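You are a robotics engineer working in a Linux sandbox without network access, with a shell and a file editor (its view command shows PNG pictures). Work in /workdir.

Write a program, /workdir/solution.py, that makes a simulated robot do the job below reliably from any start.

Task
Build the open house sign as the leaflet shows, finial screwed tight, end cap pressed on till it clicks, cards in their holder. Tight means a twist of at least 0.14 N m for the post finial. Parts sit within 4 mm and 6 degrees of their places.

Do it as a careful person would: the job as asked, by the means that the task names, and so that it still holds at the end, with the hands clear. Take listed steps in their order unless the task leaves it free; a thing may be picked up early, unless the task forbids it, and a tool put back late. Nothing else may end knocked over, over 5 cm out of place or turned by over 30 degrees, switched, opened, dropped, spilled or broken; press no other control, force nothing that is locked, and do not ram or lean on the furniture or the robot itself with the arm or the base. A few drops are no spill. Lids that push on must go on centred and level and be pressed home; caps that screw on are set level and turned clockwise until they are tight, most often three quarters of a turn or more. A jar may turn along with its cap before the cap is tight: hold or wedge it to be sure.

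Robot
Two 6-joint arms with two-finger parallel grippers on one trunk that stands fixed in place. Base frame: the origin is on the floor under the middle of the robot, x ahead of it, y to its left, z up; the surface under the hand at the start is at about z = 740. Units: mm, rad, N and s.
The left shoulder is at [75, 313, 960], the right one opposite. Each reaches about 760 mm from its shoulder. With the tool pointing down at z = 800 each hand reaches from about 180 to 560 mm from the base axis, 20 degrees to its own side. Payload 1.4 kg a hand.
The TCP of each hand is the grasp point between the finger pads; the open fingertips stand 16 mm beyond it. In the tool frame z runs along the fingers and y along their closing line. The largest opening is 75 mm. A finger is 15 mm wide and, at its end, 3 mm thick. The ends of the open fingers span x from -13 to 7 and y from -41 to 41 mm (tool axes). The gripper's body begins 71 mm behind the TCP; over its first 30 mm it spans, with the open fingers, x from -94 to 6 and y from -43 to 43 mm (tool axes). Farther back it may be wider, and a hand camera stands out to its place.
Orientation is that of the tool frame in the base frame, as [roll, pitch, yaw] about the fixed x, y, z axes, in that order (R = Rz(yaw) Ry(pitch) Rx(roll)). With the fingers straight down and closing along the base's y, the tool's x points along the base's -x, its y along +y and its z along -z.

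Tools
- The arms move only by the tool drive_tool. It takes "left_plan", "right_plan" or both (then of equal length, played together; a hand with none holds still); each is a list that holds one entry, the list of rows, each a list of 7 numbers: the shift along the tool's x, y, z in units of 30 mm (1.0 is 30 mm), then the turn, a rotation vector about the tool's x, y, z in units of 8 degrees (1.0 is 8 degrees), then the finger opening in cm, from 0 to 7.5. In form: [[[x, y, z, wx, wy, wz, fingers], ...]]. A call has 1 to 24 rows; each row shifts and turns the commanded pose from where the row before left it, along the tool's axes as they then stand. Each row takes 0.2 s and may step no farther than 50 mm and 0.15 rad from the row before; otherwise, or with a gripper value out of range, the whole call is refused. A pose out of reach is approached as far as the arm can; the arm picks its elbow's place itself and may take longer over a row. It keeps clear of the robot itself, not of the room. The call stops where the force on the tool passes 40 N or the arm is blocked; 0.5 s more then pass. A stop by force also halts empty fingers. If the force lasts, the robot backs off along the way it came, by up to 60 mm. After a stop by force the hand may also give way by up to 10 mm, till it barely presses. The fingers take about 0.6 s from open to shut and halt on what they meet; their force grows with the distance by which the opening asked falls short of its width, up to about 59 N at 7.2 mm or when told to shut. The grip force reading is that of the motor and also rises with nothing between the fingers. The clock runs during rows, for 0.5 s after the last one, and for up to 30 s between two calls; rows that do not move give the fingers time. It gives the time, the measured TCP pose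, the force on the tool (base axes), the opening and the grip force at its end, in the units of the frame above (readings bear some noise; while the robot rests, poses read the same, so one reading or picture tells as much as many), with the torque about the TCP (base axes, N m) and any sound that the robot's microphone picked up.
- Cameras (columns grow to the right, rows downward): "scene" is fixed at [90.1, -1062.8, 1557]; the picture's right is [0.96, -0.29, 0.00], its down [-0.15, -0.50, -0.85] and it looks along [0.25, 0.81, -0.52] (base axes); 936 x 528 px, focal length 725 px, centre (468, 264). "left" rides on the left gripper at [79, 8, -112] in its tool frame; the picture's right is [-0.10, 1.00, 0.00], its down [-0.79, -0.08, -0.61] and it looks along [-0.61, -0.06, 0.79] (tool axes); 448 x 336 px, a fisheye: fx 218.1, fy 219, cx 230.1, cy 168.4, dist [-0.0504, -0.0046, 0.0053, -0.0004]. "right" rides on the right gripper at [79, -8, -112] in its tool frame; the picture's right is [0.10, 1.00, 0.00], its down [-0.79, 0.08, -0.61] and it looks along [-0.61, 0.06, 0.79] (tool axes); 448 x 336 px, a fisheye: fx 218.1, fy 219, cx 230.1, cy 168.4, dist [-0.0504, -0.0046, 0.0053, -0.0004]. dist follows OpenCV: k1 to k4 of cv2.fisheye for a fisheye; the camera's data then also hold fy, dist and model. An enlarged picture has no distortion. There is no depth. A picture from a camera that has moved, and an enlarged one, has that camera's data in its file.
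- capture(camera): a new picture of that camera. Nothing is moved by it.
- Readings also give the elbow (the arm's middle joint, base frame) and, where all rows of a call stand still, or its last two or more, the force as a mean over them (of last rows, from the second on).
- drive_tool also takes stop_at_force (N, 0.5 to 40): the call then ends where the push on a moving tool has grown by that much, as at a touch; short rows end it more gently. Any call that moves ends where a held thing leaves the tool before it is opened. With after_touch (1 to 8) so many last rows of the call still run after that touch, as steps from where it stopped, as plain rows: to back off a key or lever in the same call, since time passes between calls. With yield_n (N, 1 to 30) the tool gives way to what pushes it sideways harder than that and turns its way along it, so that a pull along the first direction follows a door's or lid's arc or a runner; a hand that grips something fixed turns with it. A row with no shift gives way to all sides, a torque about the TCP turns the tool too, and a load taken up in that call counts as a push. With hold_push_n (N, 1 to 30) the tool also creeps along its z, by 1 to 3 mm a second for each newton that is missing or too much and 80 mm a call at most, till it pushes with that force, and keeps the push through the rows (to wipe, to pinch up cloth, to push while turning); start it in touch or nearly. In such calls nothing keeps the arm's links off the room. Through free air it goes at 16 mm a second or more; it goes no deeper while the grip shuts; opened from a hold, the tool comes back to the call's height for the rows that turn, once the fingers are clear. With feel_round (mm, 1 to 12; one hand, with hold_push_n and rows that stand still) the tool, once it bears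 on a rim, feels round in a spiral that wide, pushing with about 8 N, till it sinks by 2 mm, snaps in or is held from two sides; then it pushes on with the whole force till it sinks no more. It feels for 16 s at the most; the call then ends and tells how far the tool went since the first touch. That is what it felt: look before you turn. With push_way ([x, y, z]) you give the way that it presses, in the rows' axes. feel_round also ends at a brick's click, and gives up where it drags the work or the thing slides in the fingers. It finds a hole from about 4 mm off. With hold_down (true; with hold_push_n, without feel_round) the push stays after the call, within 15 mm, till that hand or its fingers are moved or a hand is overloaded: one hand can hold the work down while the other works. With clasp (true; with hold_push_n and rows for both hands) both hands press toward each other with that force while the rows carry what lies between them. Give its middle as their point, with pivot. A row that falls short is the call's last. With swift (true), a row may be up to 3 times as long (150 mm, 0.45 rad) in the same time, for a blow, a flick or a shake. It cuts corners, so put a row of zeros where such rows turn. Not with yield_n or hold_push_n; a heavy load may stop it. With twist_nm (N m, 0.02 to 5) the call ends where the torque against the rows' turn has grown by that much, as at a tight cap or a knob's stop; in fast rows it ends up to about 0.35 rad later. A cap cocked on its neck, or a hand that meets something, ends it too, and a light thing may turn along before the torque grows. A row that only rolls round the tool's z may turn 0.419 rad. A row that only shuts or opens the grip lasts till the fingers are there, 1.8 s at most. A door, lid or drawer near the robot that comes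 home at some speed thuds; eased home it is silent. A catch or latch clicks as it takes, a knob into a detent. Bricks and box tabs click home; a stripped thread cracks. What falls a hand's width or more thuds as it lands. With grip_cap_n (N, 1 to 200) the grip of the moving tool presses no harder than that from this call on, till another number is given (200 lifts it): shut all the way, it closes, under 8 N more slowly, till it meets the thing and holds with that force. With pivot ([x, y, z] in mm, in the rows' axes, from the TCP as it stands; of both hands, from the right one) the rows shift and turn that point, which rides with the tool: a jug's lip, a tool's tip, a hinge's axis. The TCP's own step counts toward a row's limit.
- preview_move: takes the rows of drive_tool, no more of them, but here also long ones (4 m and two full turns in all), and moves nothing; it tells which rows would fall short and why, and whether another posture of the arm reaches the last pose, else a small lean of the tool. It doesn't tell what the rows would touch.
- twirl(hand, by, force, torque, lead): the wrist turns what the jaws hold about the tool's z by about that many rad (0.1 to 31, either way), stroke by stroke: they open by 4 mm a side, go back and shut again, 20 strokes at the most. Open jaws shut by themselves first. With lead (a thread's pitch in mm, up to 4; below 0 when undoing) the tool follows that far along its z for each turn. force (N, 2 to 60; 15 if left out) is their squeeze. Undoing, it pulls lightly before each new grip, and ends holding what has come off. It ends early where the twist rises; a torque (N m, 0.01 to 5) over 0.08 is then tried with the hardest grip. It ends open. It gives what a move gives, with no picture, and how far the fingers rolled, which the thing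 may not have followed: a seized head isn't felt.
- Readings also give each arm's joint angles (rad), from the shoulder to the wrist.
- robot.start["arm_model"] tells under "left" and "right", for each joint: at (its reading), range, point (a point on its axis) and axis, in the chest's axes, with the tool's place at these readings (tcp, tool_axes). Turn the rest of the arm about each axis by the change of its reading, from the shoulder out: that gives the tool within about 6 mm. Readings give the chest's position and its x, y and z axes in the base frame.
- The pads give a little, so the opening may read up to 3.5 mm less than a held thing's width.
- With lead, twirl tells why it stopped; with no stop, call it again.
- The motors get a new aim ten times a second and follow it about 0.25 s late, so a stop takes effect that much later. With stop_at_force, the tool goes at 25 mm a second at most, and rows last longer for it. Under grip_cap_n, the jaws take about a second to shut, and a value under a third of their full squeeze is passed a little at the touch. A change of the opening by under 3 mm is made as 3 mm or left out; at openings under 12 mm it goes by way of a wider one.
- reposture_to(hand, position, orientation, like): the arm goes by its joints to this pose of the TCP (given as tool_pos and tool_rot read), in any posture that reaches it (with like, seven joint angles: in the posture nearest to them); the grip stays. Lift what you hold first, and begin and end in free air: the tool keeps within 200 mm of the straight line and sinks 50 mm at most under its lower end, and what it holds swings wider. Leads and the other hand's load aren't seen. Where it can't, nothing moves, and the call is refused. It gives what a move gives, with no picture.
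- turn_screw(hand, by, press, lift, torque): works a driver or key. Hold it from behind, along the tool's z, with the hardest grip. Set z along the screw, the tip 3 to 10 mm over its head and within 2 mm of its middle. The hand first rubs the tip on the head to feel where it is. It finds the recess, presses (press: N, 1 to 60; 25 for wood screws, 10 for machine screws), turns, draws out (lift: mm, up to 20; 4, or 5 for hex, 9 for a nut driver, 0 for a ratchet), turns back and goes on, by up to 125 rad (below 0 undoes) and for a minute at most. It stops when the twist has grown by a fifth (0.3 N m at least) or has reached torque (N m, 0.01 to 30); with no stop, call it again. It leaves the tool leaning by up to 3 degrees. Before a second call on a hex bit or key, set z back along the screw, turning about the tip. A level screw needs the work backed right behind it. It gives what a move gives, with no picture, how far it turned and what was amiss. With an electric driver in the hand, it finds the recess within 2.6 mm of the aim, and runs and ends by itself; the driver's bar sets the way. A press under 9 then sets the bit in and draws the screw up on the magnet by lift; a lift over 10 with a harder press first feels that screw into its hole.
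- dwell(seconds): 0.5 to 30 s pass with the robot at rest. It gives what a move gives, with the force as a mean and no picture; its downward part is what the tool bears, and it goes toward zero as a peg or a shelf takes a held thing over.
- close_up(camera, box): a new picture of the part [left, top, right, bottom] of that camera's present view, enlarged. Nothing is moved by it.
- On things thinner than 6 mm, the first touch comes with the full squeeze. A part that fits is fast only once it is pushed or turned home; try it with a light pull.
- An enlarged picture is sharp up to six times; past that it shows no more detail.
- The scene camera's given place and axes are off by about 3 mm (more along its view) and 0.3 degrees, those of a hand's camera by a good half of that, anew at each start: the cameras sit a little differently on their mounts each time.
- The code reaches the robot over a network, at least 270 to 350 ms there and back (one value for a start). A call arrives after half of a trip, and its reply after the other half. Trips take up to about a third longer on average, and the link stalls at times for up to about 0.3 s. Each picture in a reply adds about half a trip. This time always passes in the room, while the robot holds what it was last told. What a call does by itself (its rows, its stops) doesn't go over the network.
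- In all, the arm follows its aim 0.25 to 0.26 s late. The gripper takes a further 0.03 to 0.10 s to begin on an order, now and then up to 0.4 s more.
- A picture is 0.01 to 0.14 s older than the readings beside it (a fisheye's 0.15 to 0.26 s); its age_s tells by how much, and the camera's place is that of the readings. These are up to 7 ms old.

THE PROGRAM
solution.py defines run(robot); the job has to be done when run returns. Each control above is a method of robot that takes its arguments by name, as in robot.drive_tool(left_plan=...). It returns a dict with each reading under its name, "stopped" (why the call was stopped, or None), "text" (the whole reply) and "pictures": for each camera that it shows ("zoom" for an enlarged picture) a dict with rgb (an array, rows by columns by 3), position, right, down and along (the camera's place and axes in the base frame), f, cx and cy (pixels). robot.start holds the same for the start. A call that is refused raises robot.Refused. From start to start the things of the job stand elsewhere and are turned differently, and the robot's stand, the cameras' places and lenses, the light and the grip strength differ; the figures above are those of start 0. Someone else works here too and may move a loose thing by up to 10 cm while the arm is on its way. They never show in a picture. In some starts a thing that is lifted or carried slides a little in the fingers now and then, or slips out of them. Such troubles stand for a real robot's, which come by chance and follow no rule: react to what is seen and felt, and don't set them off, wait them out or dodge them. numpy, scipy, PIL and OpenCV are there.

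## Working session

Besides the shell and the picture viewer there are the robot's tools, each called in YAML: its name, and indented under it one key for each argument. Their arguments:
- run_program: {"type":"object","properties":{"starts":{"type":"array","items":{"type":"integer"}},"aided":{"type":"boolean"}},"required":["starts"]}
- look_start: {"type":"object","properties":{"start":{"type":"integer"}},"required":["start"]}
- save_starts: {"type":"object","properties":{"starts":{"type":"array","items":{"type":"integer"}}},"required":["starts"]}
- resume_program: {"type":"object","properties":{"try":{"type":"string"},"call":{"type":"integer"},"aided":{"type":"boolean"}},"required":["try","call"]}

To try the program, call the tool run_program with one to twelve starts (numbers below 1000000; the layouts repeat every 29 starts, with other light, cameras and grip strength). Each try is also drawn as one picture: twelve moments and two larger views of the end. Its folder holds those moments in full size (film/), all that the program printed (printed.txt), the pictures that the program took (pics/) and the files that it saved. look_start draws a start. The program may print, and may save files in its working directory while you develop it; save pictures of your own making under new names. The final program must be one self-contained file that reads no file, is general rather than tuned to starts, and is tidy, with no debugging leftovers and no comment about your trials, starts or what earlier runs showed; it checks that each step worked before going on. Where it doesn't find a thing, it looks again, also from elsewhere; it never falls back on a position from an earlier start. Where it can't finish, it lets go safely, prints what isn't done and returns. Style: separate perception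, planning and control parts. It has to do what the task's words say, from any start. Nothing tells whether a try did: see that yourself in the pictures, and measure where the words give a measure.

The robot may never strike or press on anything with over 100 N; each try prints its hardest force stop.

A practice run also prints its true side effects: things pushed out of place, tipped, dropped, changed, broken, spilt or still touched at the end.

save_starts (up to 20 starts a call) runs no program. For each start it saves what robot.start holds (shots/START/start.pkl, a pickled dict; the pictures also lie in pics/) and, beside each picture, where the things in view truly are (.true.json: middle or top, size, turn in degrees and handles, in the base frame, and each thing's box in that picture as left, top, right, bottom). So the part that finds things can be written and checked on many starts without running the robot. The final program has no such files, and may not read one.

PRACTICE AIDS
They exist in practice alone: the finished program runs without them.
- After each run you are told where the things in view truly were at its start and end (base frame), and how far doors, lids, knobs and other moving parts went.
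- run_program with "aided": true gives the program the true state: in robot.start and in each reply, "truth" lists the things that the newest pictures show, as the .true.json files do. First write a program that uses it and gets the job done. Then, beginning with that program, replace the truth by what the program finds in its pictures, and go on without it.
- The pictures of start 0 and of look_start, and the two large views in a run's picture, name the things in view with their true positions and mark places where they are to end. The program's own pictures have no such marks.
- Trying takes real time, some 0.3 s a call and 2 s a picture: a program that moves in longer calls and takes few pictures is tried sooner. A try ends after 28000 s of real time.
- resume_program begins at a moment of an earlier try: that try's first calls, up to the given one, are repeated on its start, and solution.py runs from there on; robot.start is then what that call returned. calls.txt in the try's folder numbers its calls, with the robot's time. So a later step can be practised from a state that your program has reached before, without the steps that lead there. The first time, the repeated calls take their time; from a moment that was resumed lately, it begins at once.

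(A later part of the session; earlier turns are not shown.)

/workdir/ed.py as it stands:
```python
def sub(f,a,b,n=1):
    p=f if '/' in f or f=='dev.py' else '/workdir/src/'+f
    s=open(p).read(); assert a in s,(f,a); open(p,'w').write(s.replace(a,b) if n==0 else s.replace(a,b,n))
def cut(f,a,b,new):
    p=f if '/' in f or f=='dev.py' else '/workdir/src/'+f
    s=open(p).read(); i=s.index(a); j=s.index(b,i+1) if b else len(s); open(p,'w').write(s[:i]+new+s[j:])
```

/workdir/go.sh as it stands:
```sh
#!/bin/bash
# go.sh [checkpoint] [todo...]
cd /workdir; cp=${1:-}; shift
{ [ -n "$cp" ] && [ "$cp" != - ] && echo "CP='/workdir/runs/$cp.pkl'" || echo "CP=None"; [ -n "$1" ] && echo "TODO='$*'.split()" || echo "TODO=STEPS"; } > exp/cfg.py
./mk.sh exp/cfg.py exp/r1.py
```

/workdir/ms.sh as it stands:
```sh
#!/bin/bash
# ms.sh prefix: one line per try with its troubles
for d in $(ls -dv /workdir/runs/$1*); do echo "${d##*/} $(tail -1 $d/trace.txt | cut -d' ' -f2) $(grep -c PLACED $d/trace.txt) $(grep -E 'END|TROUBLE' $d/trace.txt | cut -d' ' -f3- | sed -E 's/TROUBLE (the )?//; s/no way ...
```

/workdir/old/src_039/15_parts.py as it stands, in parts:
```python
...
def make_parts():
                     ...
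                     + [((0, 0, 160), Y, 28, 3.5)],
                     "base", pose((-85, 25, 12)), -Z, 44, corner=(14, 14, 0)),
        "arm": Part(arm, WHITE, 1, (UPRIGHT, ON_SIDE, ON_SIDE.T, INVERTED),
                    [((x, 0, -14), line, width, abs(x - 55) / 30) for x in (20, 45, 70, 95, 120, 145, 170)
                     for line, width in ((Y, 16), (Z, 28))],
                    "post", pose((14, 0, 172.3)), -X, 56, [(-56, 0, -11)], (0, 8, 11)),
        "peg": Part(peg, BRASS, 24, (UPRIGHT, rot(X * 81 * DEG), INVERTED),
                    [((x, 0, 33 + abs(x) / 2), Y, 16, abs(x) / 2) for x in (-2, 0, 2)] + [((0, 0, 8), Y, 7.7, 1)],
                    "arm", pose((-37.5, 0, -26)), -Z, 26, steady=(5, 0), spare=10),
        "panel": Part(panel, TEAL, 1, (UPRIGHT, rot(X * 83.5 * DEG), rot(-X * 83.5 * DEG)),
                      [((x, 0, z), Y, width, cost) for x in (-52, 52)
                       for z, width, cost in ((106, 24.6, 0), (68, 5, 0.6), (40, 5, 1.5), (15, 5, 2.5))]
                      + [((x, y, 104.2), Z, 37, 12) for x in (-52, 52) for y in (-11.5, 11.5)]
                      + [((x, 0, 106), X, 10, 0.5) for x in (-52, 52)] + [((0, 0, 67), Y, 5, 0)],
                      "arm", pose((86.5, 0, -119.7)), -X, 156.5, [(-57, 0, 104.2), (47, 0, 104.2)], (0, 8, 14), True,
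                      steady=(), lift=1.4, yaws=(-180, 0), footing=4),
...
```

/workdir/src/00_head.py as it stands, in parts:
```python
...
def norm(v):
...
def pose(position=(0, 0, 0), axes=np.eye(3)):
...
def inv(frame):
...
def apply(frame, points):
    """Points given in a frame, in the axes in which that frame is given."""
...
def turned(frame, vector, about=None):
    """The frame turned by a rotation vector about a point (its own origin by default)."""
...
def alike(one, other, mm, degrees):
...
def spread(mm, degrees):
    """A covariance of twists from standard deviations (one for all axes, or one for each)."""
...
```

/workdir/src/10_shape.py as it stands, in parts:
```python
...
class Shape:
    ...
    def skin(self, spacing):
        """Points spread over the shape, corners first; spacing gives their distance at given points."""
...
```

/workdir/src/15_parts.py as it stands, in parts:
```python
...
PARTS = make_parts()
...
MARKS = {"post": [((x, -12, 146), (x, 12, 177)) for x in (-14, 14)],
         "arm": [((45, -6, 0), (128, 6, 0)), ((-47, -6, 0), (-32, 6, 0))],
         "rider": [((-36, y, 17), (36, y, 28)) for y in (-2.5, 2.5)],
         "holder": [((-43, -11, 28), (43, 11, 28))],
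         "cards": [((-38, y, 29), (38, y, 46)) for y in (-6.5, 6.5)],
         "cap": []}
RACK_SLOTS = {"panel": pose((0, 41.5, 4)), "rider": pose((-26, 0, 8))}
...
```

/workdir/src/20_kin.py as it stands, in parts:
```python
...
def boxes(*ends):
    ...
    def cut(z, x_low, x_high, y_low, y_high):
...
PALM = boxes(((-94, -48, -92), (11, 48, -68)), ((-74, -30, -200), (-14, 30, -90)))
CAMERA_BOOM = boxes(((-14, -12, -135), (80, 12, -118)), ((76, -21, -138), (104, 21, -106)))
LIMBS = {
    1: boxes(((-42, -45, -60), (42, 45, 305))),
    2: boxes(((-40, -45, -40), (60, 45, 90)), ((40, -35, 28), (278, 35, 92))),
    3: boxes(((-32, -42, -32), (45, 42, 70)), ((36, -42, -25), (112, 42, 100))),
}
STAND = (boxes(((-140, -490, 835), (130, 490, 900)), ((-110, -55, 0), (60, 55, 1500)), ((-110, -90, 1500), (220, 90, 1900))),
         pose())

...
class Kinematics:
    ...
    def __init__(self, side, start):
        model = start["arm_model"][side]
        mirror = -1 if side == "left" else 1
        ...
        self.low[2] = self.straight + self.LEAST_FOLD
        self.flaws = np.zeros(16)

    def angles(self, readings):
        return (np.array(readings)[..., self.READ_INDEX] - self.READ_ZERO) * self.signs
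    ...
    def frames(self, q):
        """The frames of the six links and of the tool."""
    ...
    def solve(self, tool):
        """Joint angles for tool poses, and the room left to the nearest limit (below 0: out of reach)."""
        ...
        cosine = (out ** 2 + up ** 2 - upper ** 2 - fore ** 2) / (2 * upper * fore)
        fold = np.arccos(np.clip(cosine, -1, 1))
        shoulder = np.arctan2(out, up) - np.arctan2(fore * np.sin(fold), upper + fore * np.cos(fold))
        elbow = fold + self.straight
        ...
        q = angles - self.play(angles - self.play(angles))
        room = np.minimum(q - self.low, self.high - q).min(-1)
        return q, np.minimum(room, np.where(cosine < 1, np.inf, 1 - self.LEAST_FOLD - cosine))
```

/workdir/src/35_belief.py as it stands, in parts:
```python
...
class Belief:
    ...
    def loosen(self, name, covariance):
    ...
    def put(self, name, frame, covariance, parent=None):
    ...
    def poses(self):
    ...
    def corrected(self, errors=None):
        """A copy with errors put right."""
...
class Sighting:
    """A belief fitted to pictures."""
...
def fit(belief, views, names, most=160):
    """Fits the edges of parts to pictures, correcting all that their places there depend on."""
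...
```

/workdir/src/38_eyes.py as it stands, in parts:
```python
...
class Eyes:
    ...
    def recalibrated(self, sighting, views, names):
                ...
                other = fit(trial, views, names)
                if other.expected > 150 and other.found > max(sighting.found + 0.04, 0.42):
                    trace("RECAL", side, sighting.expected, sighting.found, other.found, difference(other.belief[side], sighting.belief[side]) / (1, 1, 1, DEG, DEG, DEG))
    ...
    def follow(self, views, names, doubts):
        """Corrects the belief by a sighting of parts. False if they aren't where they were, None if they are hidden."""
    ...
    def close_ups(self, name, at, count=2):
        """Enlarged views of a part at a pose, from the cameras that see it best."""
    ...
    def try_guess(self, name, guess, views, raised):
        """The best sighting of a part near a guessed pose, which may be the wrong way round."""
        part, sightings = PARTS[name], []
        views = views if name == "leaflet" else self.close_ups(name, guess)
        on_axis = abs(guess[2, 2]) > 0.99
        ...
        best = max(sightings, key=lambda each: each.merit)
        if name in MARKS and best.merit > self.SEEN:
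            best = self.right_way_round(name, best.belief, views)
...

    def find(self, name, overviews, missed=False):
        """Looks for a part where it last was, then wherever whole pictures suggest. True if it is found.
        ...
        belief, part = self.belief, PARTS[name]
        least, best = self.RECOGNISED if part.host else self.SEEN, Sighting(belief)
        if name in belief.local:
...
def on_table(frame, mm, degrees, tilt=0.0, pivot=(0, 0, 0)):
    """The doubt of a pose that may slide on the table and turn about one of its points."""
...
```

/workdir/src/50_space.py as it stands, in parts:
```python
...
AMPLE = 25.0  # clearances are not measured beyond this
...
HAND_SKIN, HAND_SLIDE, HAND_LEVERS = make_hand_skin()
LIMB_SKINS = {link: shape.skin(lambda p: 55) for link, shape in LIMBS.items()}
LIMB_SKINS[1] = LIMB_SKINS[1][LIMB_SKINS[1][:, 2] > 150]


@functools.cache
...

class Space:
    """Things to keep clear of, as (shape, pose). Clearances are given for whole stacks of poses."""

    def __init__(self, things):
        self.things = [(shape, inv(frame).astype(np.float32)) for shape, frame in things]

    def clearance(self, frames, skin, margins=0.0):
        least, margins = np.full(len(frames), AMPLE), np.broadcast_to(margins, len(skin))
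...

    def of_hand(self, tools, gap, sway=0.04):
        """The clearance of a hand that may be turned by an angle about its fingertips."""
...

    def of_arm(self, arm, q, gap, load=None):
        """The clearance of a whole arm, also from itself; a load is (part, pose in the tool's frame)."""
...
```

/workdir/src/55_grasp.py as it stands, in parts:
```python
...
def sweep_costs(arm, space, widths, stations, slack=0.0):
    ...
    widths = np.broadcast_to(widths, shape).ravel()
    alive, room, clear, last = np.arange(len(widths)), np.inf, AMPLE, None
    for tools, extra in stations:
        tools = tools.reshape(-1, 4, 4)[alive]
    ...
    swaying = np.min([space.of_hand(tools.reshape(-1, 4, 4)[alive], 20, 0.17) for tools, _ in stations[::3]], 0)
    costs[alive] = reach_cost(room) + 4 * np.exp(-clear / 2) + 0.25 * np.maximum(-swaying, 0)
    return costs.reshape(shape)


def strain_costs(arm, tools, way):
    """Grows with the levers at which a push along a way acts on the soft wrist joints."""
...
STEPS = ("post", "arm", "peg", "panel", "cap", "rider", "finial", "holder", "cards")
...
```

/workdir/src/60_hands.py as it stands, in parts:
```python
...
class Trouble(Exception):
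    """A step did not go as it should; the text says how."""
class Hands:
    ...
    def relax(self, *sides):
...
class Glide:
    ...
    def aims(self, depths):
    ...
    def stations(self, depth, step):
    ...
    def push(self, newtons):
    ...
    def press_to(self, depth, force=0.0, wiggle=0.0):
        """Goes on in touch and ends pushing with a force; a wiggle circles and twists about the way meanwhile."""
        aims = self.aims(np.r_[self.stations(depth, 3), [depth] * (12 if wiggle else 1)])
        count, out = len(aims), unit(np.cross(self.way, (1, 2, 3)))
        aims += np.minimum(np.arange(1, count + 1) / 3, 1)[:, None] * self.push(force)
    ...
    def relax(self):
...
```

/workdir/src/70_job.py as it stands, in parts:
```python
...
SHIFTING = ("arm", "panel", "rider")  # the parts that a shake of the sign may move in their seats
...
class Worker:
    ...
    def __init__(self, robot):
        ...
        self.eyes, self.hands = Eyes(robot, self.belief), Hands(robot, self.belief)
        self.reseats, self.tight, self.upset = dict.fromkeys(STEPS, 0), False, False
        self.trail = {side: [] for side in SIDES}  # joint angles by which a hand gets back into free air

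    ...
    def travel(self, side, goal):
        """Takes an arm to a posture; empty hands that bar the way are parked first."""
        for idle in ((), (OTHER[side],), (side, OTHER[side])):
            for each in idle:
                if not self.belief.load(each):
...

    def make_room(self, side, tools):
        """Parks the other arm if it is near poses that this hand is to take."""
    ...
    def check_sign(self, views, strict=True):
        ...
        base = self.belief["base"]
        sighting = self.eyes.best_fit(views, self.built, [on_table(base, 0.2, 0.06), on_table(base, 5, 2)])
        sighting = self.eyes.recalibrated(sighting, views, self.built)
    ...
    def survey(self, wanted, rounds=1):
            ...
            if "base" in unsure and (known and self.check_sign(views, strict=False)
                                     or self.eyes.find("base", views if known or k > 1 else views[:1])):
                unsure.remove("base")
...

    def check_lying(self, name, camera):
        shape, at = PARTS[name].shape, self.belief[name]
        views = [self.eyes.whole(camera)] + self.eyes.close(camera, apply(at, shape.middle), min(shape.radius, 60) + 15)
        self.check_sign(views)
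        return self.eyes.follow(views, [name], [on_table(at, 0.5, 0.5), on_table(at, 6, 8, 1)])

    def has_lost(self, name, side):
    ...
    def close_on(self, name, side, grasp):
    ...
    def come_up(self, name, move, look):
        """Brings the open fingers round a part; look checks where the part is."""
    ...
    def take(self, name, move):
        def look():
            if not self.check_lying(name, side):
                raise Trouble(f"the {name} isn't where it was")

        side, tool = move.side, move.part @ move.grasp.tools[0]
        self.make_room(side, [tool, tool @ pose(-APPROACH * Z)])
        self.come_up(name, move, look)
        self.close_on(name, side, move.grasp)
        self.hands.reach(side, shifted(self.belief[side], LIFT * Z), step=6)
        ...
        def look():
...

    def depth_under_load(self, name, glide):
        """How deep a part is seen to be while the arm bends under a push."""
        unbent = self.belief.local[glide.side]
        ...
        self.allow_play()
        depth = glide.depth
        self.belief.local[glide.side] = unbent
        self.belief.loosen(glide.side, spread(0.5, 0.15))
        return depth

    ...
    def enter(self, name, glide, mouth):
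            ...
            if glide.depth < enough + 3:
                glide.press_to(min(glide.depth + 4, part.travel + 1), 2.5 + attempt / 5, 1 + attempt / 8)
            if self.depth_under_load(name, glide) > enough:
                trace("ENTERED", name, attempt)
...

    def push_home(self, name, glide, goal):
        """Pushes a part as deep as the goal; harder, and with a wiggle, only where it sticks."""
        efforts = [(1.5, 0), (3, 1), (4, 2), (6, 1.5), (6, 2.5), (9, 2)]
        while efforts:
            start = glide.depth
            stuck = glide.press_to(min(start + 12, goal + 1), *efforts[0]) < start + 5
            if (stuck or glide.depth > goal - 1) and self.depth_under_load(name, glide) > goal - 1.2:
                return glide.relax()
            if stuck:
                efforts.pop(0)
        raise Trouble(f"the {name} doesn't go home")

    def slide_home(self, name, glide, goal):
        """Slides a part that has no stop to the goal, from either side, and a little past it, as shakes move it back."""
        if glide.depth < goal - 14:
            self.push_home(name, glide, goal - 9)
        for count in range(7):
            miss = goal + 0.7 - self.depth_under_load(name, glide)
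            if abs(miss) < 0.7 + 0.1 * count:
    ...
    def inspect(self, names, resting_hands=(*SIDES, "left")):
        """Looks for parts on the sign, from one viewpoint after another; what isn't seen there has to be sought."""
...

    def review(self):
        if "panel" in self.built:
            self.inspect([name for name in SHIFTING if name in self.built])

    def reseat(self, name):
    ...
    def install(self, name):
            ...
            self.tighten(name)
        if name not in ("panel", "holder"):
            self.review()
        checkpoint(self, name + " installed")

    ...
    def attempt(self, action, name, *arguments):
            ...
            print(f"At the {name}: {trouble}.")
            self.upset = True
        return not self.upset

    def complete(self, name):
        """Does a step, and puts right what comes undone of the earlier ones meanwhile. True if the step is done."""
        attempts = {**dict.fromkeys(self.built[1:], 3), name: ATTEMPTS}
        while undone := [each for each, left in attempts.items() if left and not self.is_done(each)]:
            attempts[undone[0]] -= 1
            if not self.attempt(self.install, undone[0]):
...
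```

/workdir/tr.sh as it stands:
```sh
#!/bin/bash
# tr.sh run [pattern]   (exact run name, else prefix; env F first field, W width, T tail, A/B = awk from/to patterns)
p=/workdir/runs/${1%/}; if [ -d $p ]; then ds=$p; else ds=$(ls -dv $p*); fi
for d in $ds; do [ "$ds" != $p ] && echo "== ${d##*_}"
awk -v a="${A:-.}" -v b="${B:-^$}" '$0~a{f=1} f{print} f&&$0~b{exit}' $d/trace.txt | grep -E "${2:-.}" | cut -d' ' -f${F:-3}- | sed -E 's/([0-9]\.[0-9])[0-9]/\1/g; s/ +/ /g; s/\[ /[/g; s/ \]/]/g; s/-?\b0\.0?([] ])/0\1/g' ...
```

```bash
cd /workdir && sed -n '/^@dataclass/,$p' src/15_parts.py; sed -n '/def corrected/,/^$/p;/def adopt/,/^$/p;/^class RobotBelief/,/^def surroundings/p' src/35_belief.py; sed -n '/def skin/,/^$/p;/def distance/,/^$/p' src/10_shape.py; sed -n '/^class Sighting/,/^def /p' src/3*.py
```

```text
@dataclass
class Part:
    """A part's looks, where it may be pinched, and how it joins its host."""

    shape: Shape
    paint: int                 # the colour by which it is found
    symmetry: int              # turns about z that leave it the same
    rests: tuple = (UPRIGHT,)  # ways to stand or lie, the usual one first
    pinches: tuple = ()        # (middle, closing line, width, cost)
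    host: str = None
    seat: np.ndarray = None    # its pose in the host's frame
    way: np.ndarray = None     # the way in, in the host's frame
    travel: float = 0.0        # from the first touch to the seat
    noses: tuple = ((0, 0, 0),)  # the points of the part that enter, one after the other
    corner: tuple = None       # from the nose to a corner, if it is to enter corner first
    inset: tuple = (3.5,) * 3  # that corner is set this far inside the mouth
    hollow: bool = False       # the nose goes round its host, not into it
    steady: tuple = (0,)       # the costs of setting it down in the first of these ways
    bite: float = 4.0          # this deep in a mouth, it is surely in
    spare: float = 0.0         # it may be let go this far short of the seat
    lift: float = 0.0          # on its way in it rides this far above the seat
    yaws: tuple = (0, 360)     # the range of degrees by which it may be turned in its usual rest
    footing: float = 0.0       # it stands only in the rack, this far above the table

    @property
    def round(self):
        return self.symmetry > 2

    @property
    def turns(self):
        return pose(axes=rot(np.arange(self.symmetry)[:, None] * Z * 2 * np.pi / self.symmetry))


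def make_parts():
    base = Shape().block((-130, -65, 0), (130, 65, 22), BROWN, 3, [((-109.7, -52.7, 17), (-10.3, -25.3, 22))])
    base.block((-108, 2, 18), (-62, 48, 56), WHITE, 3, [((-99.3, 10.7, 18), (-70.7, 39.3, 56))])
    base.sticker((5, -49, 22.5), (115, -31, 22.5), LABEL, Z)
    rack = Shape().block((-80, -65, 0), (80, 65, 18), TAN, 1, [((-70.4, -53.2, 4), (21.3, -38.3, 18))])
    rack.hole((57.5, -30, 18), Z, 4.5)
    leaflet = Shape().wedge([(x, y, z) for x in (-210, 210) for y, z in ((-97, 1), (-95, 0), (50, 265), (52, 264))], WHITE)
    leaflet.solid(np.array([(side * x, y, z) for side in (-1, 1) for x, y, z in ((208, -94, 0), (190, 45, 240), (190, 96, 0))], float), ANY)
    post = Shape().block((-14, -14, 0), (14, 14, 200), WHITE, 1.5, [((-14, -8.25, 150.2), (14, 8.25, 172.5))])
    post.rod(pose(), [(2.9, 200), (2.9, 210), (2, 211)], BRASS)
    arm = Shape().block((-56, -8, -28), (186, 8, 0), WHITE, 1, [((43, -2.85, -8), (130, 2.85, 0)),
                                                               ((-56, -8, -28), (0, 8, -22))])
    arm.hole((-39.5, 0, 0), Z, 4.1).rod(pose((186, 0, -14), ON_END.T), [(5, 0), (5, 8.6), (3.6, 10)], BRASS)
    arm.line(np.array([-56.0, -8, -22]), np.array([-56.0, 8, -22]), -X, -Z, 1)
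    for side in (-Y, Y):
        arm.line(8 * side + (-56, 0, -22), 8 * side + (0, 0, -22), side, -Z, 1)
    arm.edges = arm.edges[arm.distance(arm.edges[:, :3]) < 0.5]
    peg = Shape().rod(pose(), [(2.7, 0), (3.85, 1.3), (3.85, 26)], BRASS).rod(pose(), [(8, 26), (8, 38), (6, 40)], BRASS)
    panel = Shape().block((-65, -2.5, 0), (65, 2.5, 79), TEAL, 0.5)
    for x in (-52, 52):
        panel.block((x - 5, -12.3, 85.7), (x + 5, 12.3, 122.7), BRASS, 1, [((x - 5, -9.15, 88.8), (x + 5, 9.15, 119.7))])
        panel.solid(corners((x - 4, -2.5, 79), (x + 4, 2.5, 85.7)), BRASS)
    cap = Shape().rod(pose(), [(15, 0), (15, 11.5)], BLACK).dome((0, 0, 11.5), (15, 15, 7.5), BLACK)
    cap.edges = cap.edges[cap.edges[:, 2] < 1]
    rider = Shape().block((-42, -2.5, 0), (42, 2.5, 32), RED, 1)
    finial = Shape().rod(pose(), [(16, 0), (16, 11)], WHITE, 0.3).dome((0, 0, 27), (15, 15, 15), WHITE)
    finial.hole((0, 0, 0), -Z, 3.3)
    holder = Shape().block((-49, -13, 0), (49, 13, 28), TAN, 1, [((-45.5, -7.5, 4), (45.5, 7.5, 28))])
    cards = Shape().block((-44.5, -6.5, 0), (44.5, 6.5, 51), WHITE, 1)
    return {
        "base": Part(base, BROWN, 1),
        "rack": Part(rack, TAN, 1),
        "leaflet": Part(leaflet, ANY, 1, yaws=(-150, -30)),
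        "post": Part(post, WHITE, 2, (ON_END, ON_SIDE),
                     [((0, 0, z), line, 28, abs(z - 90) / 20) for z in (25, 80, 100, 120, 140, 185) for line in (X, Y)]
                     + [((0, 0, 160), Y, 28, 3.5)],
                     "base", pose((-85, 25, 12)), -Z, 44, corner=(14, 14, 0)),
        "arm": Part(arm, WHITE, 1, (UPRIGHT, ON_SIDE, ON_SIDE.T, INVERTED),
                    [((x, 0, -14), line, width, abs(x - 55) / 30) for x in (20, 45, 70, 95, 120, 145, 170)
                     for line, width in ((Y, 16), (Z, 28))],
                    "post", pose((14, 0, 172.3)), -X, 56, [(-56, 0, -11)], (0, 8, 11)),
        "peg": Part(peg, BRASS, 24, (UPRIGHT, rot(X * 81 * DEG), INVERTED),
                    [((x, 0, 33 + abs(x) / 2), Y, 16, abs(x) / 2) for x in (-2, 0, 2)] + [((0, 0, 8), Y, 7.7, 1)],
                    "arm", pose((-39.5, 0, -26)), -Z, 26, corner=(2.7, 2.7, 0), inset=(1.2, 1.2, 0), steady=(5, 0), spare=10),
        "panel": Part(panel, TEAL, 1, (UPRIGHT, rot(X * 83.5 * DEG), rot(-X * 83.5 * DEG)),
                      [((x, 0, z), Y, width, cost) for x in (-52, 52)
                       for z, width, cost in ((106, 24.6, 0), (68, 5, 0.6), (40, 5, 1.5), (15, 5, 2.5))]
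                      + [((x, y, 104.2), Z, 37, 12) for x in (-52, 52) for y in (-11.5, 11.5)]
                      + [((x, 0, 106), X, 10, 0.5) for x in (-52, 52)] + [((0, 0, 67), Y, 5, 0)],
                      "arm", pose((86.5, 0, -119.7)), -X, 156.5, [(-57, 0, 104.2), (47, 0, 104.2)], (0, 8, 14),
                      hollow=True, steady=(), lift=1.4, yaws=(-180, 0), footing=4),
        "cap": Part(cap, BLACK, 24, (UPRIGHT, ON_SIDE, INVERTED), [((0, 0, 8), Y, 30, 0), ((0, 0, 10), Y, 30, 0.2)],
                    "arm", pose((186, 0, -14), ON_END.T), -X, 10, bite=-1),
        "rider": Part(rider, RED, 1, (UPRIGHT, ON_SIDE, ON_SIDE.T),
                      [((x, 0, 22), Y, 5, abs(x) / 60) for x in (-32, -16, 0, 16, 32)]
                      + [((x, y, 16), Z, 32, 2) for x in (-25, 25) for y in (-4, 4)],
                      "arm", pose((86.5, 0, -8)), -Z, 8, corner=(42, 2.5, 0), inset=(0, 2.5, 0),
                      steady=(), yaws=(-180, 0), footing=8),
        "finial": Part(finial, WHITE, 24, (rot(X * 93 * DEG), UPRIGHT), [((0, 0, 9), Y, 32, 0), ((0, 0, 28), Y, 30, 2)],
                       "post", pose((0, 0, 200)), -Z, 11, steady=(1, 0), bite=-1),
        "holder": Part(holder, TAN, 2, (UPRIGHT, ON_SIDE, INVERTED),
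                       [((x, 0, 16), Y, 26, abs(x) / 60) for x in (-36, -18, 0, 18, 36)]
                       + [((x, 0, 14), Z, 28, 1) for x in (-36, 0, 36)]
                       + [((x, y, 21), Y, 5.5, 3) for x in (-20, 20) for y in (-10.25, 10.25)],
                       "base", pose((-60, -39, 17)), -Z, 5, corner=(49, 13, 0), bite=2.5),
        "cards": Part(cards, WHITE, 2, (UPRIGHT, ON_SIDE),
                      [((x, 0, 38), Y, 13, abs(x) / 60) for x in (-32, -16, 0, 16, 32)]
                      + [((x, 0, 25.5), Z, 51, 6) for x in (-25, 25)],
                      "holder", pose((0, 0, 4)), -Z, 24, corner=(44.5, 6.5, 0)),
    }


PARTS = make_parts()
# How far each part may shift and turn in its seat, in its own axes.
PLAY = {"post": spread(0.2, 0.6), "arm": spread((1, 0.2, 0.2), 0.6), "peg": spread(0.2, 1),
        "panel": spread((2.5, 2, 0.2), (1.2, 0.2, 0.6)), "cap": spread(0.1, 0.3), "rider": spread((1, 0.2, 0.2), (3, 0.3, 0.3)),
        "finial": spread(0.1, 0.3), "holder": spread(0.4, 0.4), "cards": spread(0.6, (2, 0.3, 0.7))}
# Patches with print or an opening, which tell apart poses that have the same outline.
MARKS = {"post": [((x, -12, 146), (x, 12, 177)) for x in (-14, 14)],
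         "arm": [((45, -6, 0), (128, 6, 0)), ((-47, -6, 0), (-32, 6, 0))],
         "rider": [((-36, y, 17), (36, y, 28)) for y in (-2.5, 2.5)],
         "holder": [((-43, -11, 28), (43, 11, 28))],
         "cards": [((-38, y, 29), (38, y, 46)) for y in (-6.5, 6.5)],
         "cap": []}
RACK_SLOTS = {"panel": pose((0, 41.5, 4)), "rider": pose((-26, 0, 8))}
TABLE = (Shape().solid(corners((-400, -1500, 0), (1500, 1500, TABLE_TOP)), GREEN), pose())


def twins_of(name):
    """The motions that leave a part's bulk where it is, whatever becomes of its details."""
    part = PARTS[name]
    bulk = np.vstack(list(itertools.compress(part.shape.hulls, np.equal(part.shape.paints, part.paint))))
    size, middle = np.ptp(bulk, axis=0), (bulk.min(0) + bulk.max(0)) / 2
    return [turned(pose(), turn.as_rotvec(), middle) for turn in Rotation.create_group("C2" if part.round else "O", "X")
            if np.abs(np.abs(turn.apply(size)) - size).max() < 3]


def resting(name, rest):
    """The pose of a part that rests on the table with its middle over the origin."""
    shape = PARTS[name].shape
    floor = TABLE_TOP + PARTS[name].footing * (rest is UPRIGHT)
    return pose((floor - ((shape.vertices - shape.middle) @ rest[2]).min()) * Z, rest) @ pose(-shape.middle)


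    def corrected(self, errors=None):
        """A copy with errors put right."""
        out = copy.deepcopy(self)
        if errors is not None:
            out.correct(errors)
        return out

    def adopt(self, other):
        self.__dict__.update(other.__dict__)

class RobotBelief(Belief):
    """A belief that also holds the hands, whose poses follow from the joints, and the cameras."""

    FLAWS = np.r_[np.array([0, 0.4, 0, 0, 0, 0]) * DEG, 0, 0, -1.6, np.array([0, -1, 0, 0.04, 0.04, 0.45, 0.95]) * DEG]
    FLAW_DOUBTS = np.r_[np.array([0.8, 0.8, 0.6, 2.2, 2, 5]) * DEG, 7, 6, 2.5,
                        np.array([0.2, 0.5, 0.1, 0.03, 0.03, 0.25, 0.4]) * DEG]
    HAND_DOUBT = spread(0.8, 0.18)

    def __init__(self, start):
        super().__init__()
        self.arms = {side: Kinematics(side, start) for side in SIDES}
        self.q, self.gap, self.wrists = {}, {}, {}
        self.put("scene camera", camera_pose(start["pictures"]["scene"]), spread((3, 3, 6), 0.3))
        for side, arm in self.arms.items():
            self.q[side] = arm.angles(start[f"{side}_joint angles"])
            mount = inv(arm.tool(self.q[side])) @ camera_pose(start["pictures"][side])
            arm.flaws = self.FLAWS.copy()
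            self.enter(f"{side} arm", np.diag(self.FLAW_DOUBTS ** 2))
            self.put(side, pose(), self.HAND_DOUBT, f"{side} arm")
            self.put(f"{side} camera", mount, spread(1.5, 0.2), side)
        self.read(start)

    def read(self, reply):
        """Takes in new readings. What the arm's model leaves unexplained changes as the arm moves."""
        for side, arm in self.arms.items():
            q = arm.angles(reply[f"{side}_joint angles"])
            moved = np.abs(q - self.q[side]).max()
            if moved > 0:
                kept = 0.85 * np.exp(-moved / 0.3)
                self.doubt_arm(side, 0.04 * np.sqrt(min(moved, 1)))
                self.fade(side, kept, self.HAND_DOUBT)
                self.local[side] = screw(kept * unscrew(self.local[side]))
            self.q[side], self.gap[side] = q, reply[f"{side}_finger_gap"]
        self.follow_joints()

    def doubt_arm(self, side, share):
        self.fade(f"{side} arm", np.sqrt(1 - share ** 2), np.diag(self.FLAW_DOUBTS ** 2))

    def follow_joints(self):
        for side, arm in self.arms.items():
            tool = arm.tool(self.q[side])
            joints = np.kron(np.eye(2), tool[:3, :3].T) @ arm.jacobian(self.q[side])
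            sags = (joints * arm.loads(self.q[side]))[:, 1:5]
            self.wrists[f"{side} arm"] = tool, np.hstack([joints, adjoint(inv(tool) @ arm.foot()), sags])

    def locate(self, name):
        if name not in self.wrists:
            return super().locate(name)
        twist = np.zeros((6, len(self.covariance)))
        tool, twist[:, self.slots[name]] = self.wrists[name]
        return tool, twist

    def correct(self, errors):
        super().correct(errors)
        for side, arm in self.arms.items():
            arm.flaws = arm.flaws + errors[self.slots[f"{side} arm"]]
        self.follow_joints()

    def bodies(self, side, boom=True):
        return self.arms[side].bodies(self.q[side], self.gap[side], boom)

    def load(self, side):
        """The part in a hand and its pose there."""
        return next(((name, self.local[name]) for name in PARTS if self.parent.get(name) == side), None)


@dataclass
class View:
    """A picture, the name of its camera's frame, and the robot's bodies as placed in that frame."""

    picture: Picture
    camera: str
    robot: list

    def things(self, belief, poses, *left_out):
        back = inv(belief[self.camera])
        return self.robot + [(shape, back @ frame) for shape, frame in surroundings(poses, *left_out)]


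@dataclass
class Sighting:
    """A belief fitted to pictures."""

    belief: Belief
    expected: float = 0.0  # how many edge points were to be seen
    found: float = 0.0     # the share of them that was found
    weakest: float = 0.0   # the least such share among the edges that fix any one motion of the first part

    @property
    def merit(self):
        return min(self.found, 0.2 + self.weakest) * (self.expected >= 15)


def surroundings(poses, *left_out):
    def distance(self, points):
        """A lower bound of the distance from points to the shape; below 0 inside it."""
        heights = self.planes[:, :3] @ points.T + self.planes[:, 3:]
        return np.maximum.reduceat(heights, self.first).min(0)

    def skin(self, spacing):
        """Points spread over the shape, corners first; spacing gives their distance at given points."""
        points = [self.vertices]
        for hull in self.hulls:
            for a, b, c in hull[ConvexHull(hull).simplices]:
                for start, end in ((a, b), (b, c), (c, a), (a, (b + c) / 2), (b, (c + a) / 2), (c, (a + b) / 2)):
                    points.append(np.linspace(start, end, int(norm(end - start) / 2) + 2))
        points, kept = np.vstack(points), []
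        while len(points):
            kept.append(points[0])
            points = points[norm(points - points[0]) > spacing(points[0])]
        return np.array(kept)

class Sighting:
    """A belief fitted to pictures."""

    belief: Belief
    expected: float = 0.0  # how many edge points were to be seen
    found: float = 0.0     # the share of them that was found
    weakest: float = 0.0   # the least such share among the edges that fix any one motion of the first part

    @property
    def merit(self):
        return min(self.found, 0.2 + self.weakest) * (self.expected >= 15)


def surroundings(poses, *left_out):
```

```bash
cd /workdir && cat > /tmp/e1.py <<'E'
from ed import *
K,SP,G,H,J,EY,P=('src/'+f for f in ('20_kin.py','50_space.py','55_grasp.py','60_hands.py','70_job.py','38_eyes.py','15_parts.py'))
sub(K,'''STAND = (boxes(((-140, -490, 835), (130, 490, 900)), ((-110, -55, 0), (60, 55, 1500)), ((-110, -90, 1500), (220, 90, 1900))),
         pose())''','''STAND = (boxes(((-140, -490, 0), (170, 490, 860)), ((-140, -490, 860), (130, 490, 900)),
               ((-110, -55, 900), (60, 55, 1500)), ((-110, -90, 1500), (220, 90, 1900))), pose())''')
sub(K,'''        fold = np.arccos(np.clip(cosine, -1, 1))
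''','''        fold = np.arccos(np.clip(cosine, -1, np.cos(0.8 * self.LEAST_FOLD)))
''')
sub(K,'''        room = np.minimum(q - self.low, self.high - q).min(-1)
        return q, np.minimum(room, np.where(cosine < 1, np.inf, 1 - self.LEAST_FOLD - cosine))''','''        below = q - self.low
        below[..., 2] = np.cos(self.LEAST_FOLD) - cosine
        return q, np.minimum(below, self.high - q).min(-1)''')
sub(K,'''        self.flaws = np.zeros(16)
''','''        self.flaws = np.zeros(16)
        self.shunned = []  # postures in which the present step has gone wrong
''')
sub(SP,'''class Space:
    """Things to keep clear of, as (shape, pose). Clearances are given for whole stacks of poses."""

    def __init__(self, things):
        self.things = [(shape, inv(frame).astype(np.float32)) for shape, frame in things]
''','''class Space:
    """Things to keep clear of, as (shape, pose). Clearances are given for whole stacks of poses."""

    def __init__(self, things):
        self.things = [(shape, inv(frame).astype(np.float32)) for shape, frame in things]
        self.slender = [(SLENDER_SKINS[shape], frame) for shape, frame in things if shape in SLENDER_SKINS]
''')
sub(SP,'''LIMB_SKINS[1] = LIMB_SKINS[1][LIMB_SKINS[1][:, 2] > 150]
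''','''LIMB_SKINS[1] = LIMB_SKINS[1][LIMB_SKINS[1][:, 2] > 150]
SLENDER_SKINS = {part.shape: part.shape.skin(lambda p: 16) for part in PARTS.values() if part.host}
''')
cut(SP,'    def of_hand(','    def of_arm(','''    def of_bulk(self, frames, shape, margin):
        """The clearance of a bulky body from those things that might pass between the points of its skin."""
        body, backs = Space([(shape, pose())]), inv(frames)
        return [body.clearance(backs @ frame, skin, margin) for skin, frame in self.slender]

    def of_hand(self, tools, gap, sway=0.04):
        """The clearance of a hand that may be turned by an angle about its fingertips."""
        return np.min([self.clearance(tools, HAND_SKIN + gap * HAND_SLIDE, sway * HAND_LEVERS),
                       *self.of_bulk(tools, PALM, 100 * sway), *self.of_bulk(tools, CAMERA_BOOM, 140 * sway)], 0)

    def of_limbs(self, frames):
        return np.min([*(self.clearance(frames[link], skin, 8.0) for link, skin in LIMB_SKINS.items()),
                       *self.of_bulk(frames[2], LIMBS[2], 8.0), *self.of_bulk(frames[3], LIMBS[3], 8.0)], 0)

''')
sub(G,'''    alive, room, clear, last = np.arange(len(widths)), np.inf, AMPLE, None
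''','''    alive, room, clear, last = np.arange(len(widths)), np.inf, AMPLE, None
''')
sub(G,'''0.25 * np.maximum(-swaying, 0)
    return costs.reshape(shape)''','''0.25 * np.maximum(-swaying, 0)
    if arm.shunned:
        q = arm.solve(stations[0][0].reshape(-1, 4, 4)[alive])[0]
        costs[alive] += 3 * np.exp(-(norm(q[:, None] - arm.shunned) / 0.45) ** 2).sum(1) ** 2
    return costs.reshape(shape)''')
sub(P,'''-Z, 26, corner=(2.7, 2.7, 0), inset=(1.2, 1.2, 0), steady''','''-Z, 26, steady''')
sub(P,'''[((x, y, 21), Y, 5.5, 3) for''','''[((x, y, 28), Y, 5.5, 12) for''')
sub(H,'''        aims = self.aims(np.r_[self.stations(depth, 3), [depth] * (12 if wiggle else 1)])
''','''        aims = self.aims(np.r_[np.linspace(self.asked, depth, 15)[1:] if wiggle else self.stations(depth, 3), depth])
''')
cut(J,'    def push_home(','    def slide_home(','''    def push_home(self, name, glide, goal):
        """Pushes a part as deep as the goal; harder, and with a wiggle, only where it sticks.

        An aim far ahead of a stuck part cocks it, so each new push starts from a little behind it.
        """
        efforts, reached = [(2.5, 0), (3.5, 1), (4.5, 1.5), (5, 2), (6, 1.5), (6, 2.5), (7.5, 2)], glide.depth
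        while efforts:
            before, reached = reached, glide.press_to(min(reached + 12, goal + 1), *efforts[0])
            if not glide.asked - 2 < reached < goal - 1:
                if (reached := self.depth_under_load(name, glide)) > goal - 1.2:
                    return glide.relax()
                glide.asked = reached - 5
                efforts = efforts[int(reached < before + 3):]
        raise Trouble(f"the {name} doesn't go home")

''')
sub(J,'''                glide.press_to(min(glide.depth + 4, part.travel + 1), 2.5 + attempt / 5, 1 + attempt / 8)
            if self.depth_under_load(name, glide) > enough:''','''                glide.asked = glide.depth - 2
                glide.press_to(min(glide.depth + 3, part.travel + 1), 2.5 + attempt / 5, 1 + attempt / 8)
            if self.depth_under_load(name, glide) > enough and glide.aside < 6:''')
sub(J,'''[on_table(base, 0.2, 0.06), on_table(base, 5, 2)])''','''[on_table(base, mm, mm / 3) for mm in (0.2, 5, 15)])''')
sub(EY,'''                if other.expected > 150 and other.found > max(sighting.found + 0.04, 0.42):''','''                likely = alike(other.belief[side], sighting.belief[side], 10, 6)
                if likely and other.expected > 150 and other.found > max(sighting.found + 0.04, 0.42):''')
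sub(J,'''    def review(self):
        if "panel" in self.built:
            self.inspect([name for name in SHIFTING if name in self.built])
''','''    def review(self, *more):
        if names := [name for name in self.built if name in SHIFTING + more]:
            self.inspect(names)
''')
sub(J,'''        if name not in ("panel", "holder"):''','''        if name not in ("arm", "panel", "holder"):''')
sub(J,'''                    self.review()
                    holding''','''                    self.review(undone[0])
                    holding''')
sub(J,'''    def check_lying(self, name, camera):
''','''    def check_lying(self, name, camera):
        """Corrects the pose of a loose part; if it is hidden from all cameras, it is taken to have stayed."""
''')
sub(J,'''        return self.eyes.follow(views, [name], [on_table(at, 0.5, 0.5), on_table(at, 6, 8, 1)])
''','''        doubts = [on_table(at, 0.5, 0.5), on_table(at, 6, 8, 1)]
        if (seen := self.eyes.follow(views, [name], doubts)) is None:
            seen = self.eyes.follow(self.eyes.close_ups(name, at), [name], doubts)
        if seen is False:
            raise Trouble(f"the {name} isn't where it should lie")
''')
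sub(J,'''        def look():
            if not self.check_lying(name, side):
                raise Trouble(f"the {name} isn't where it was")

        side, tool''','''        side, tool''')
sub(J,'''        self.come_up(name, move, look)
        self.close_on(name, side, move.grasp)''','''        self.come_up(name, move, functools.partial(self.check_lying, name, side))
        self.close_on(name, side, move.grasp)''')
sub(J,'''        if not self.check_lying(name, side):
            raise Trouble(f"the {name} didn't stay where it was set down")
''','''        self.check_lying(name, side)
''')
sub(J,'''        if not self.check_lying(name, side):
            raise Trouble(f"the {name} isn't where it was")
''','''        self.check_lying(name, side)
''')
sub(J,'''        """Takes an arm to a posture; empty hands that bar the way are parked first."""
''','''        """Takes an arm to a posture; empty hands that bar the way are parked first."""
        self.last_goal = side, goal
''')
sub(J,'''        self.reseats, self.tight, self.upset = dict.fromkeys(STEPS, 0), False, False
''','''        self.reseats, self.tight, self.upset, self.last_goal = dict.fromkeys(STEPS, 0), False, False, None
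''')
sub(J,'''            self.upset = True
        return''','''            self.upset = True
            if self.last_goal:
                self.belief.arms[self.last_goal[0]].shunned.append(self.last_goal[1])
        else:
            for arm in self.belief.arms.values():
                arm.shunned.clear()
        self.last_goal = None
        return''')
sub(J,'''self.eyes.find("base", views if known or k > 1 else views[:1])):''','''self.eyes.find("base", views if known or k > 1 else views[:1], surely=k < 3)):''')
sub(EY,'''    def find(self, name, overviews, missed=False):''','''    def find(self, name, overviews, missed=False, surely=False):''')
sub(EY,'''        least, best = self.RECOGNISED if part.host else self.SEEN, Sighting(belief)''','''        least, best = self.WELL_SEEN if surely else self.RECOGNISED if part.host else self.SEEN, Sighting(belief)''')
cut(EY,'        part, sightings = PARTS[name], []\n','        if name in MARKS and best','''        def sighting_near(at, angle):
            trial, at = self.belief.corrected(), turned(at, angle * Z, apply(at, part.shape.middle))
            trial.put(name, at, on_table(at, 3 + part.shape.radius / 25, min(400 / part.shape.radius, 12), tilt, part.shape.middle))
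            for other, slot in RACK_SLOTS.items() if name == "rack" else ():
                if other not in self.belief.slots:
                    trial.put(other, slot, spread((1, 0.5, 0.2), (2, 0.2, 0.5)), name)
            return fit(trial, views, [name])

        part, on_axis = PARTS[name], abs(guess[2, 2]) > 0.99
        views = views if name == "leaflet" else self.close_ups(name, guess)
        count = 1 if on_axis and (part.symmetry > 1 or part.footing) else 8 if part.round else 2
        tilt = 14 if raised else 2 if part.footing or (part.round and not on_axis) else 0.02 if name == "base" else 0.2
        best = max((sighting_near(guess, 2 * np.pi * k / count) for k in range(count)), key=lambda each: each.merit)
        if count == 2 and 0.25 < best.merit < 0.68:
            best = max(best, sighting_near(best.belief[name], np.pi), key=lambda each: each.merit)
''')
E
PYTHONPATH=/workdir python3 /tmp/e1.py && grep -n "class Shape" -A12 src/10_shape.py | head -30; cat mocks.sh; ./go.sh - && time ./mocks.sh 1 7 && ./ms.sh mock1 | head -1 && ./ms.sh mock7
```

```text
32:class Shape:
33-    """A rigid thing: convex solids, which hide and touch, and points on its edges, which are seen.
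34-
35-    An edge point is a row of: place, tangent, the normals of both faces, fillet radius, edge number.
36-    """
37-
38-    STEP = 0.8
39-
40-    def __init__(self):
41-        self.planes, self.first, self.paints = np.zeros((0, 4)), [], []
42-        self.vertices, self.edges = np.zeros((0, 3)), np.zeros((0, 14))
43-        self.hulls, self.rods, self.domes, self.count = [], [], [], 0
44-
#!/bin/bash
# mocks.sh layouts...   (uses a private copy of the build)
cd /workdir; mkdir -p /tmp/mk; { cat src/*.py dev.py; echo "CP=None;TODO=STEPS;ATTEMPTS=${AT:-2}"; cat exp/r1.py; } > /tmp/mk/solution.py
printf '%s\n' "$@" | OMP_NUM_THREADS=1 OPENBLAS_NUM_THREADS=1 SOL=/tmp/mk xargs -P2 -I{} sh -c "python3 exp/mock.py {} $PARTS > /tmp/mk/{}.log 2>&1"
mock1 76s 9 END undone [] true |
mock7 80s 9 END undone [] true |
real	1m20.555s
user	2m31.973s
sys	0m3.004s
```

```bash
cd /workdir && cat > /tmp/e2.py <<'E'
from ed import *
J='src/70_job.py'
sub(J,'''    def depth_under_load(self, name, glide):
        """How deep a part is seen to be while the arm bends under a push."""''','''    def look_under_load(self, name, glide):
        """How deep a part is seen to be, and how far beside its way, while the arm bends under a push."""''')
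sub(J,'''        depth = glide.depth
        self.belief.local[glide.side] = unbent
        self.belief.loosen(glide.side, spread(0.5, 0.15))
        return depth''','''        seen = glide.depth, glide.aside
        self.belief.local[glide.side] = unbent
        self.belief.loosen(glide.side, spread(0.5, 0.15))
        return seen''')
sub(J,'''            if self.depth_under_load(name, glide) > enough and glide.aside < 6:''','''            depth, aside = self.look_under_load(name, glide)
            if depth > enough and aside < 4.5:''')
sub(J,'''(reached := self.depth_under_load(name, glide))''','''(reached := self.look_under_load(name, glide)[0])''')
sub(J,'''0.7 - self.depth_under_load(name, glide)''','''0.7 - self.look_under_load(name, glide)[0]''')
E
PYTHONPATH=/workdir python3 /tmp/e2.py; ls -d runs/0*start4; ./tr.sh 039_start4 'FIND finial|UNSURE|finial n' | head -30; for d in runs/040_* runs/039_*; do echo -n "${d##*/} "; grep UNSURE $d/trace.txt | head -3 | cut -d' ' -f5- | tr -d "'\n"; echo; done
```

```text
runs/005_start4
runs/025_start4
runs/026_start4
runs/027_start4
runs/028_start4
runs/029_start4
runs/030_start4
runs/031_start4
runs/033_start4
runs/038_start4
runs/040_start4
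040_start0 [][][]
040_start1 [][][]
040_start11 [leaflet, cards][cards][]
040_start13 [][][]
040_start14 [base, rack, leaflet, panel, rider, holder, arm, post, cards, finial, cap, peg][base, rack, leaflet, panel, rider, holder, arm, post, cards, finial, cap, peg][]
040_start2 [][][]
040_start3 [base, rack, leaflet, panel, rider, holder, arm, post, cards, finial, cap, peg][holder][]
040_start4 [finial][][]
040_start5 [][][]
040_start7 [][][]
040_start8 [][][]
040_start9 [][][]
039_start0 [][][]
039_start1 [][][]
039_start13 [][][]
039_start2 [][][]
039_start3 [base, rack, leaflet, panel, rider, holder, arm, post, cards, finial, cap, peg][holder][]
039_start5 [][][]
039_start7 [][][]
039_start9 [base, rack, leaflet, panel, rider, holder, arm, post, cards, finial, cap, peg][cap][]ls: cannot access '/workdir/runs/039_start4*': No such file or directory
```

```bash
cd /workdir && ./tr.sh 040_start4 'FIND finial|UNSURE|finial n|SURVEYED|DROP|FETCHED' | head -40;  ./tr.sh 040_start14 'FIND base|UNSURE' | head -5 | cut -c1-60; grep -h "FIND base" runs/040*/trace.txt runs/039*/trace.txt | cut -d' ' -f6- | tr '\n' '|'
```

```text
fit#16 finial n104 f14 w4 moved 0.0mm 0.0deg
fit#17 finial n112 f26 w5 moved 0.0mm 0.0deg
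fit#18 finial n232 f10 w2 moved 0.0mm 0.0deg
FIND finial 0 0.2 off 218mm 160deg
UNSURE 0 ['finial']
fit#33 finial n77 f70 w40 moved 0.0mm 0.0deg
FIND finial 0 0.6 off 2mm 2deg
UNSURE 1 []
fit#44 finial n90 f52 w33 moved 0.1mm 1.6deg
UNSURE 2 []
fit#64 finial n0 f0 w0 moved 0.0mm 0.0deg
fit#65 finial n230 f10 w2 moved 0.0mm 0.0deg
fit#66 finial n98 f11 w2 moved 0.0mm 0.0deg
fit#67 finial n221 f10 w2 moved 0.0mm 0.0deg
fit#68 finial n102 f13 w4 moved 0.0mm 0.0deg
fit#69 finial n77 f9 w3 moved 0.0mm 0.0deg
fit#70 finial n225 f6 w1 moved 0.0mm 0.0deg
FIND finial 0 0.1 off 664mm 28deg
UNSURE 0 ['finial']
FETCHED post True
DROP arm
fit#109 finial n0 f0 w0 moved 0.0mm 0.0deg
fit#110 finial n97 f12 w2 moved 0.0mm 0.0deg
fit#111 finial n231 f10 w2 moved 0.0mm 0.0deg
fit#112 finial n97 f13 w4 moved 0.0mm 0.0deg
fit#113 finial n88 f8 w3 moved 0.0mm 0.0deg
fit#114 finial n224 f10 w2 moved 0.0mm 0.0deg
fit#115 finial n96 f7 w3 moved 0.0mm 0.0deg
FIND finial 0 0.1 off 663mm 27deg
UNSURE 0 ['finial']
fit#145 finial n0 f0 w0 moved 0.0mm 0.0deg
fit#146 finial n97 f12 w2 moved 0.0mm 0.0deg
fit#147 finial n80 f9 w3 moved 0.0mm 0.0deg
fit#148 finial n233 f9 w2 moved 0.0mm 0.0deg
fit#149 finial n99 f14 w4 moved 0.0mm 0.0deg
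fit#150 finial n229 f10 w2 moved 0.0mm 0.0deg
fit#151 finial n98 f7 w3 moved 0.0mm 0.0deg
FIND finial 0 0.1 off 661mm 27deg
UNSURE 0 ['finial']
FETCHED arm True
FIND base 0 0.1 off 652mm 90deg
UNSURE 0 ['base', 'rack', 'leaflet', 'panel', 'rider', 'hold
FIND base 0 0.1 off 572mm 90deg
UNSURE 1 ['base', 'rack', 'leaflet', 'panel', 'rider', 'hold
FIND base 0 0.7 off 9mm 1deg
0.69 off 6mm 0deg|0.77 off 4mm 0deg|0.77 off 4mm 0deg|0.71 off 5mm 0deg|0.13 off 652mm 90deg|0.1 off 572mm 90deg|0.72 off 9mm 1deg|0.77 off 3mm 0deg|0.72 off 1mm 0deg|0.14 off 579mm 91deg|0.62 off 10mm 0deg|0.72 off 2mm 0deg|0.78 off 2mm 0deg|0.66 off 3mm 0deg|0.78 off 3mm 0deg|0.48 off 5mm 180deg|off 6mm 0deg|off 4mm 0deg|off 5mm 0deg|off 4mm 0deg|off 3mm 0deg|off 1mm 0deg|off 580mm 91deg|off 10mm 0deg|off 2mm 0deg|off 3mm 0deg|off 5mm 0deg|off 17mm 0deg|off 30mm 3deg|off 15mm 180deg|off 10mm 2deg|off 12mm 1deg|off 29mm 0deg|off 350mm 157deg|off 312mm 12deg|off 422mm 7deg|off 348mm 158deg|off 311mm 12deg|off 426mm 7deg|off 354mm 19deg|off 312mm 13deg|off 424mm 8deg|off 346mm 158deg|off 315mm 13deg|off 435mm 8deg|off 346mm 158deg|off 312mm 12deg|off 436mm 177deg|off 400mm 20deg|off 312mm 13deg|off 413mm 6deg|
```

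```bash
cd /workdir && ./go.sh - && timeout 570 ./mocks.sh 4 0 2 3 5 6 8 9 10 11 12 13 14; ./ms.sh mock
```

```text
mock0 54s 9 END undone [] true |
mock1 76s 9 END undone [] true |
mock2 127s 9 END undone [] true |
mock3 66s 9 END undone [] true |
mock4 71s 9 END undone [] true |
mock5 91s 9 post doesn't go in|END undone [] true |
mock6 104s 9 fingers shut to 12 mm on the holder|END undone [] true |
mock7 80s 9 END undone [] true |
mock8 74s 9 END undone [] true |
mock9 69s 0 fingers shut to 23 mm on the holder|2 post doesn't go in|END undone ['post', 'arm', 'peg', 'panel', 'cap', 'rider', 'finial', 'holder', 'cards'] true |
mock10 73s 9 END undone [] true |
mock11 103s 9 post doesn't go in|arm doesn't go in|END undone [] true |
mock12 56s 9 END undone [] true |
mock13 126s 9 peg doesn't go in|END undone [] true |
mock14 80s 9 post doesn't go in|END undone [] true |
```

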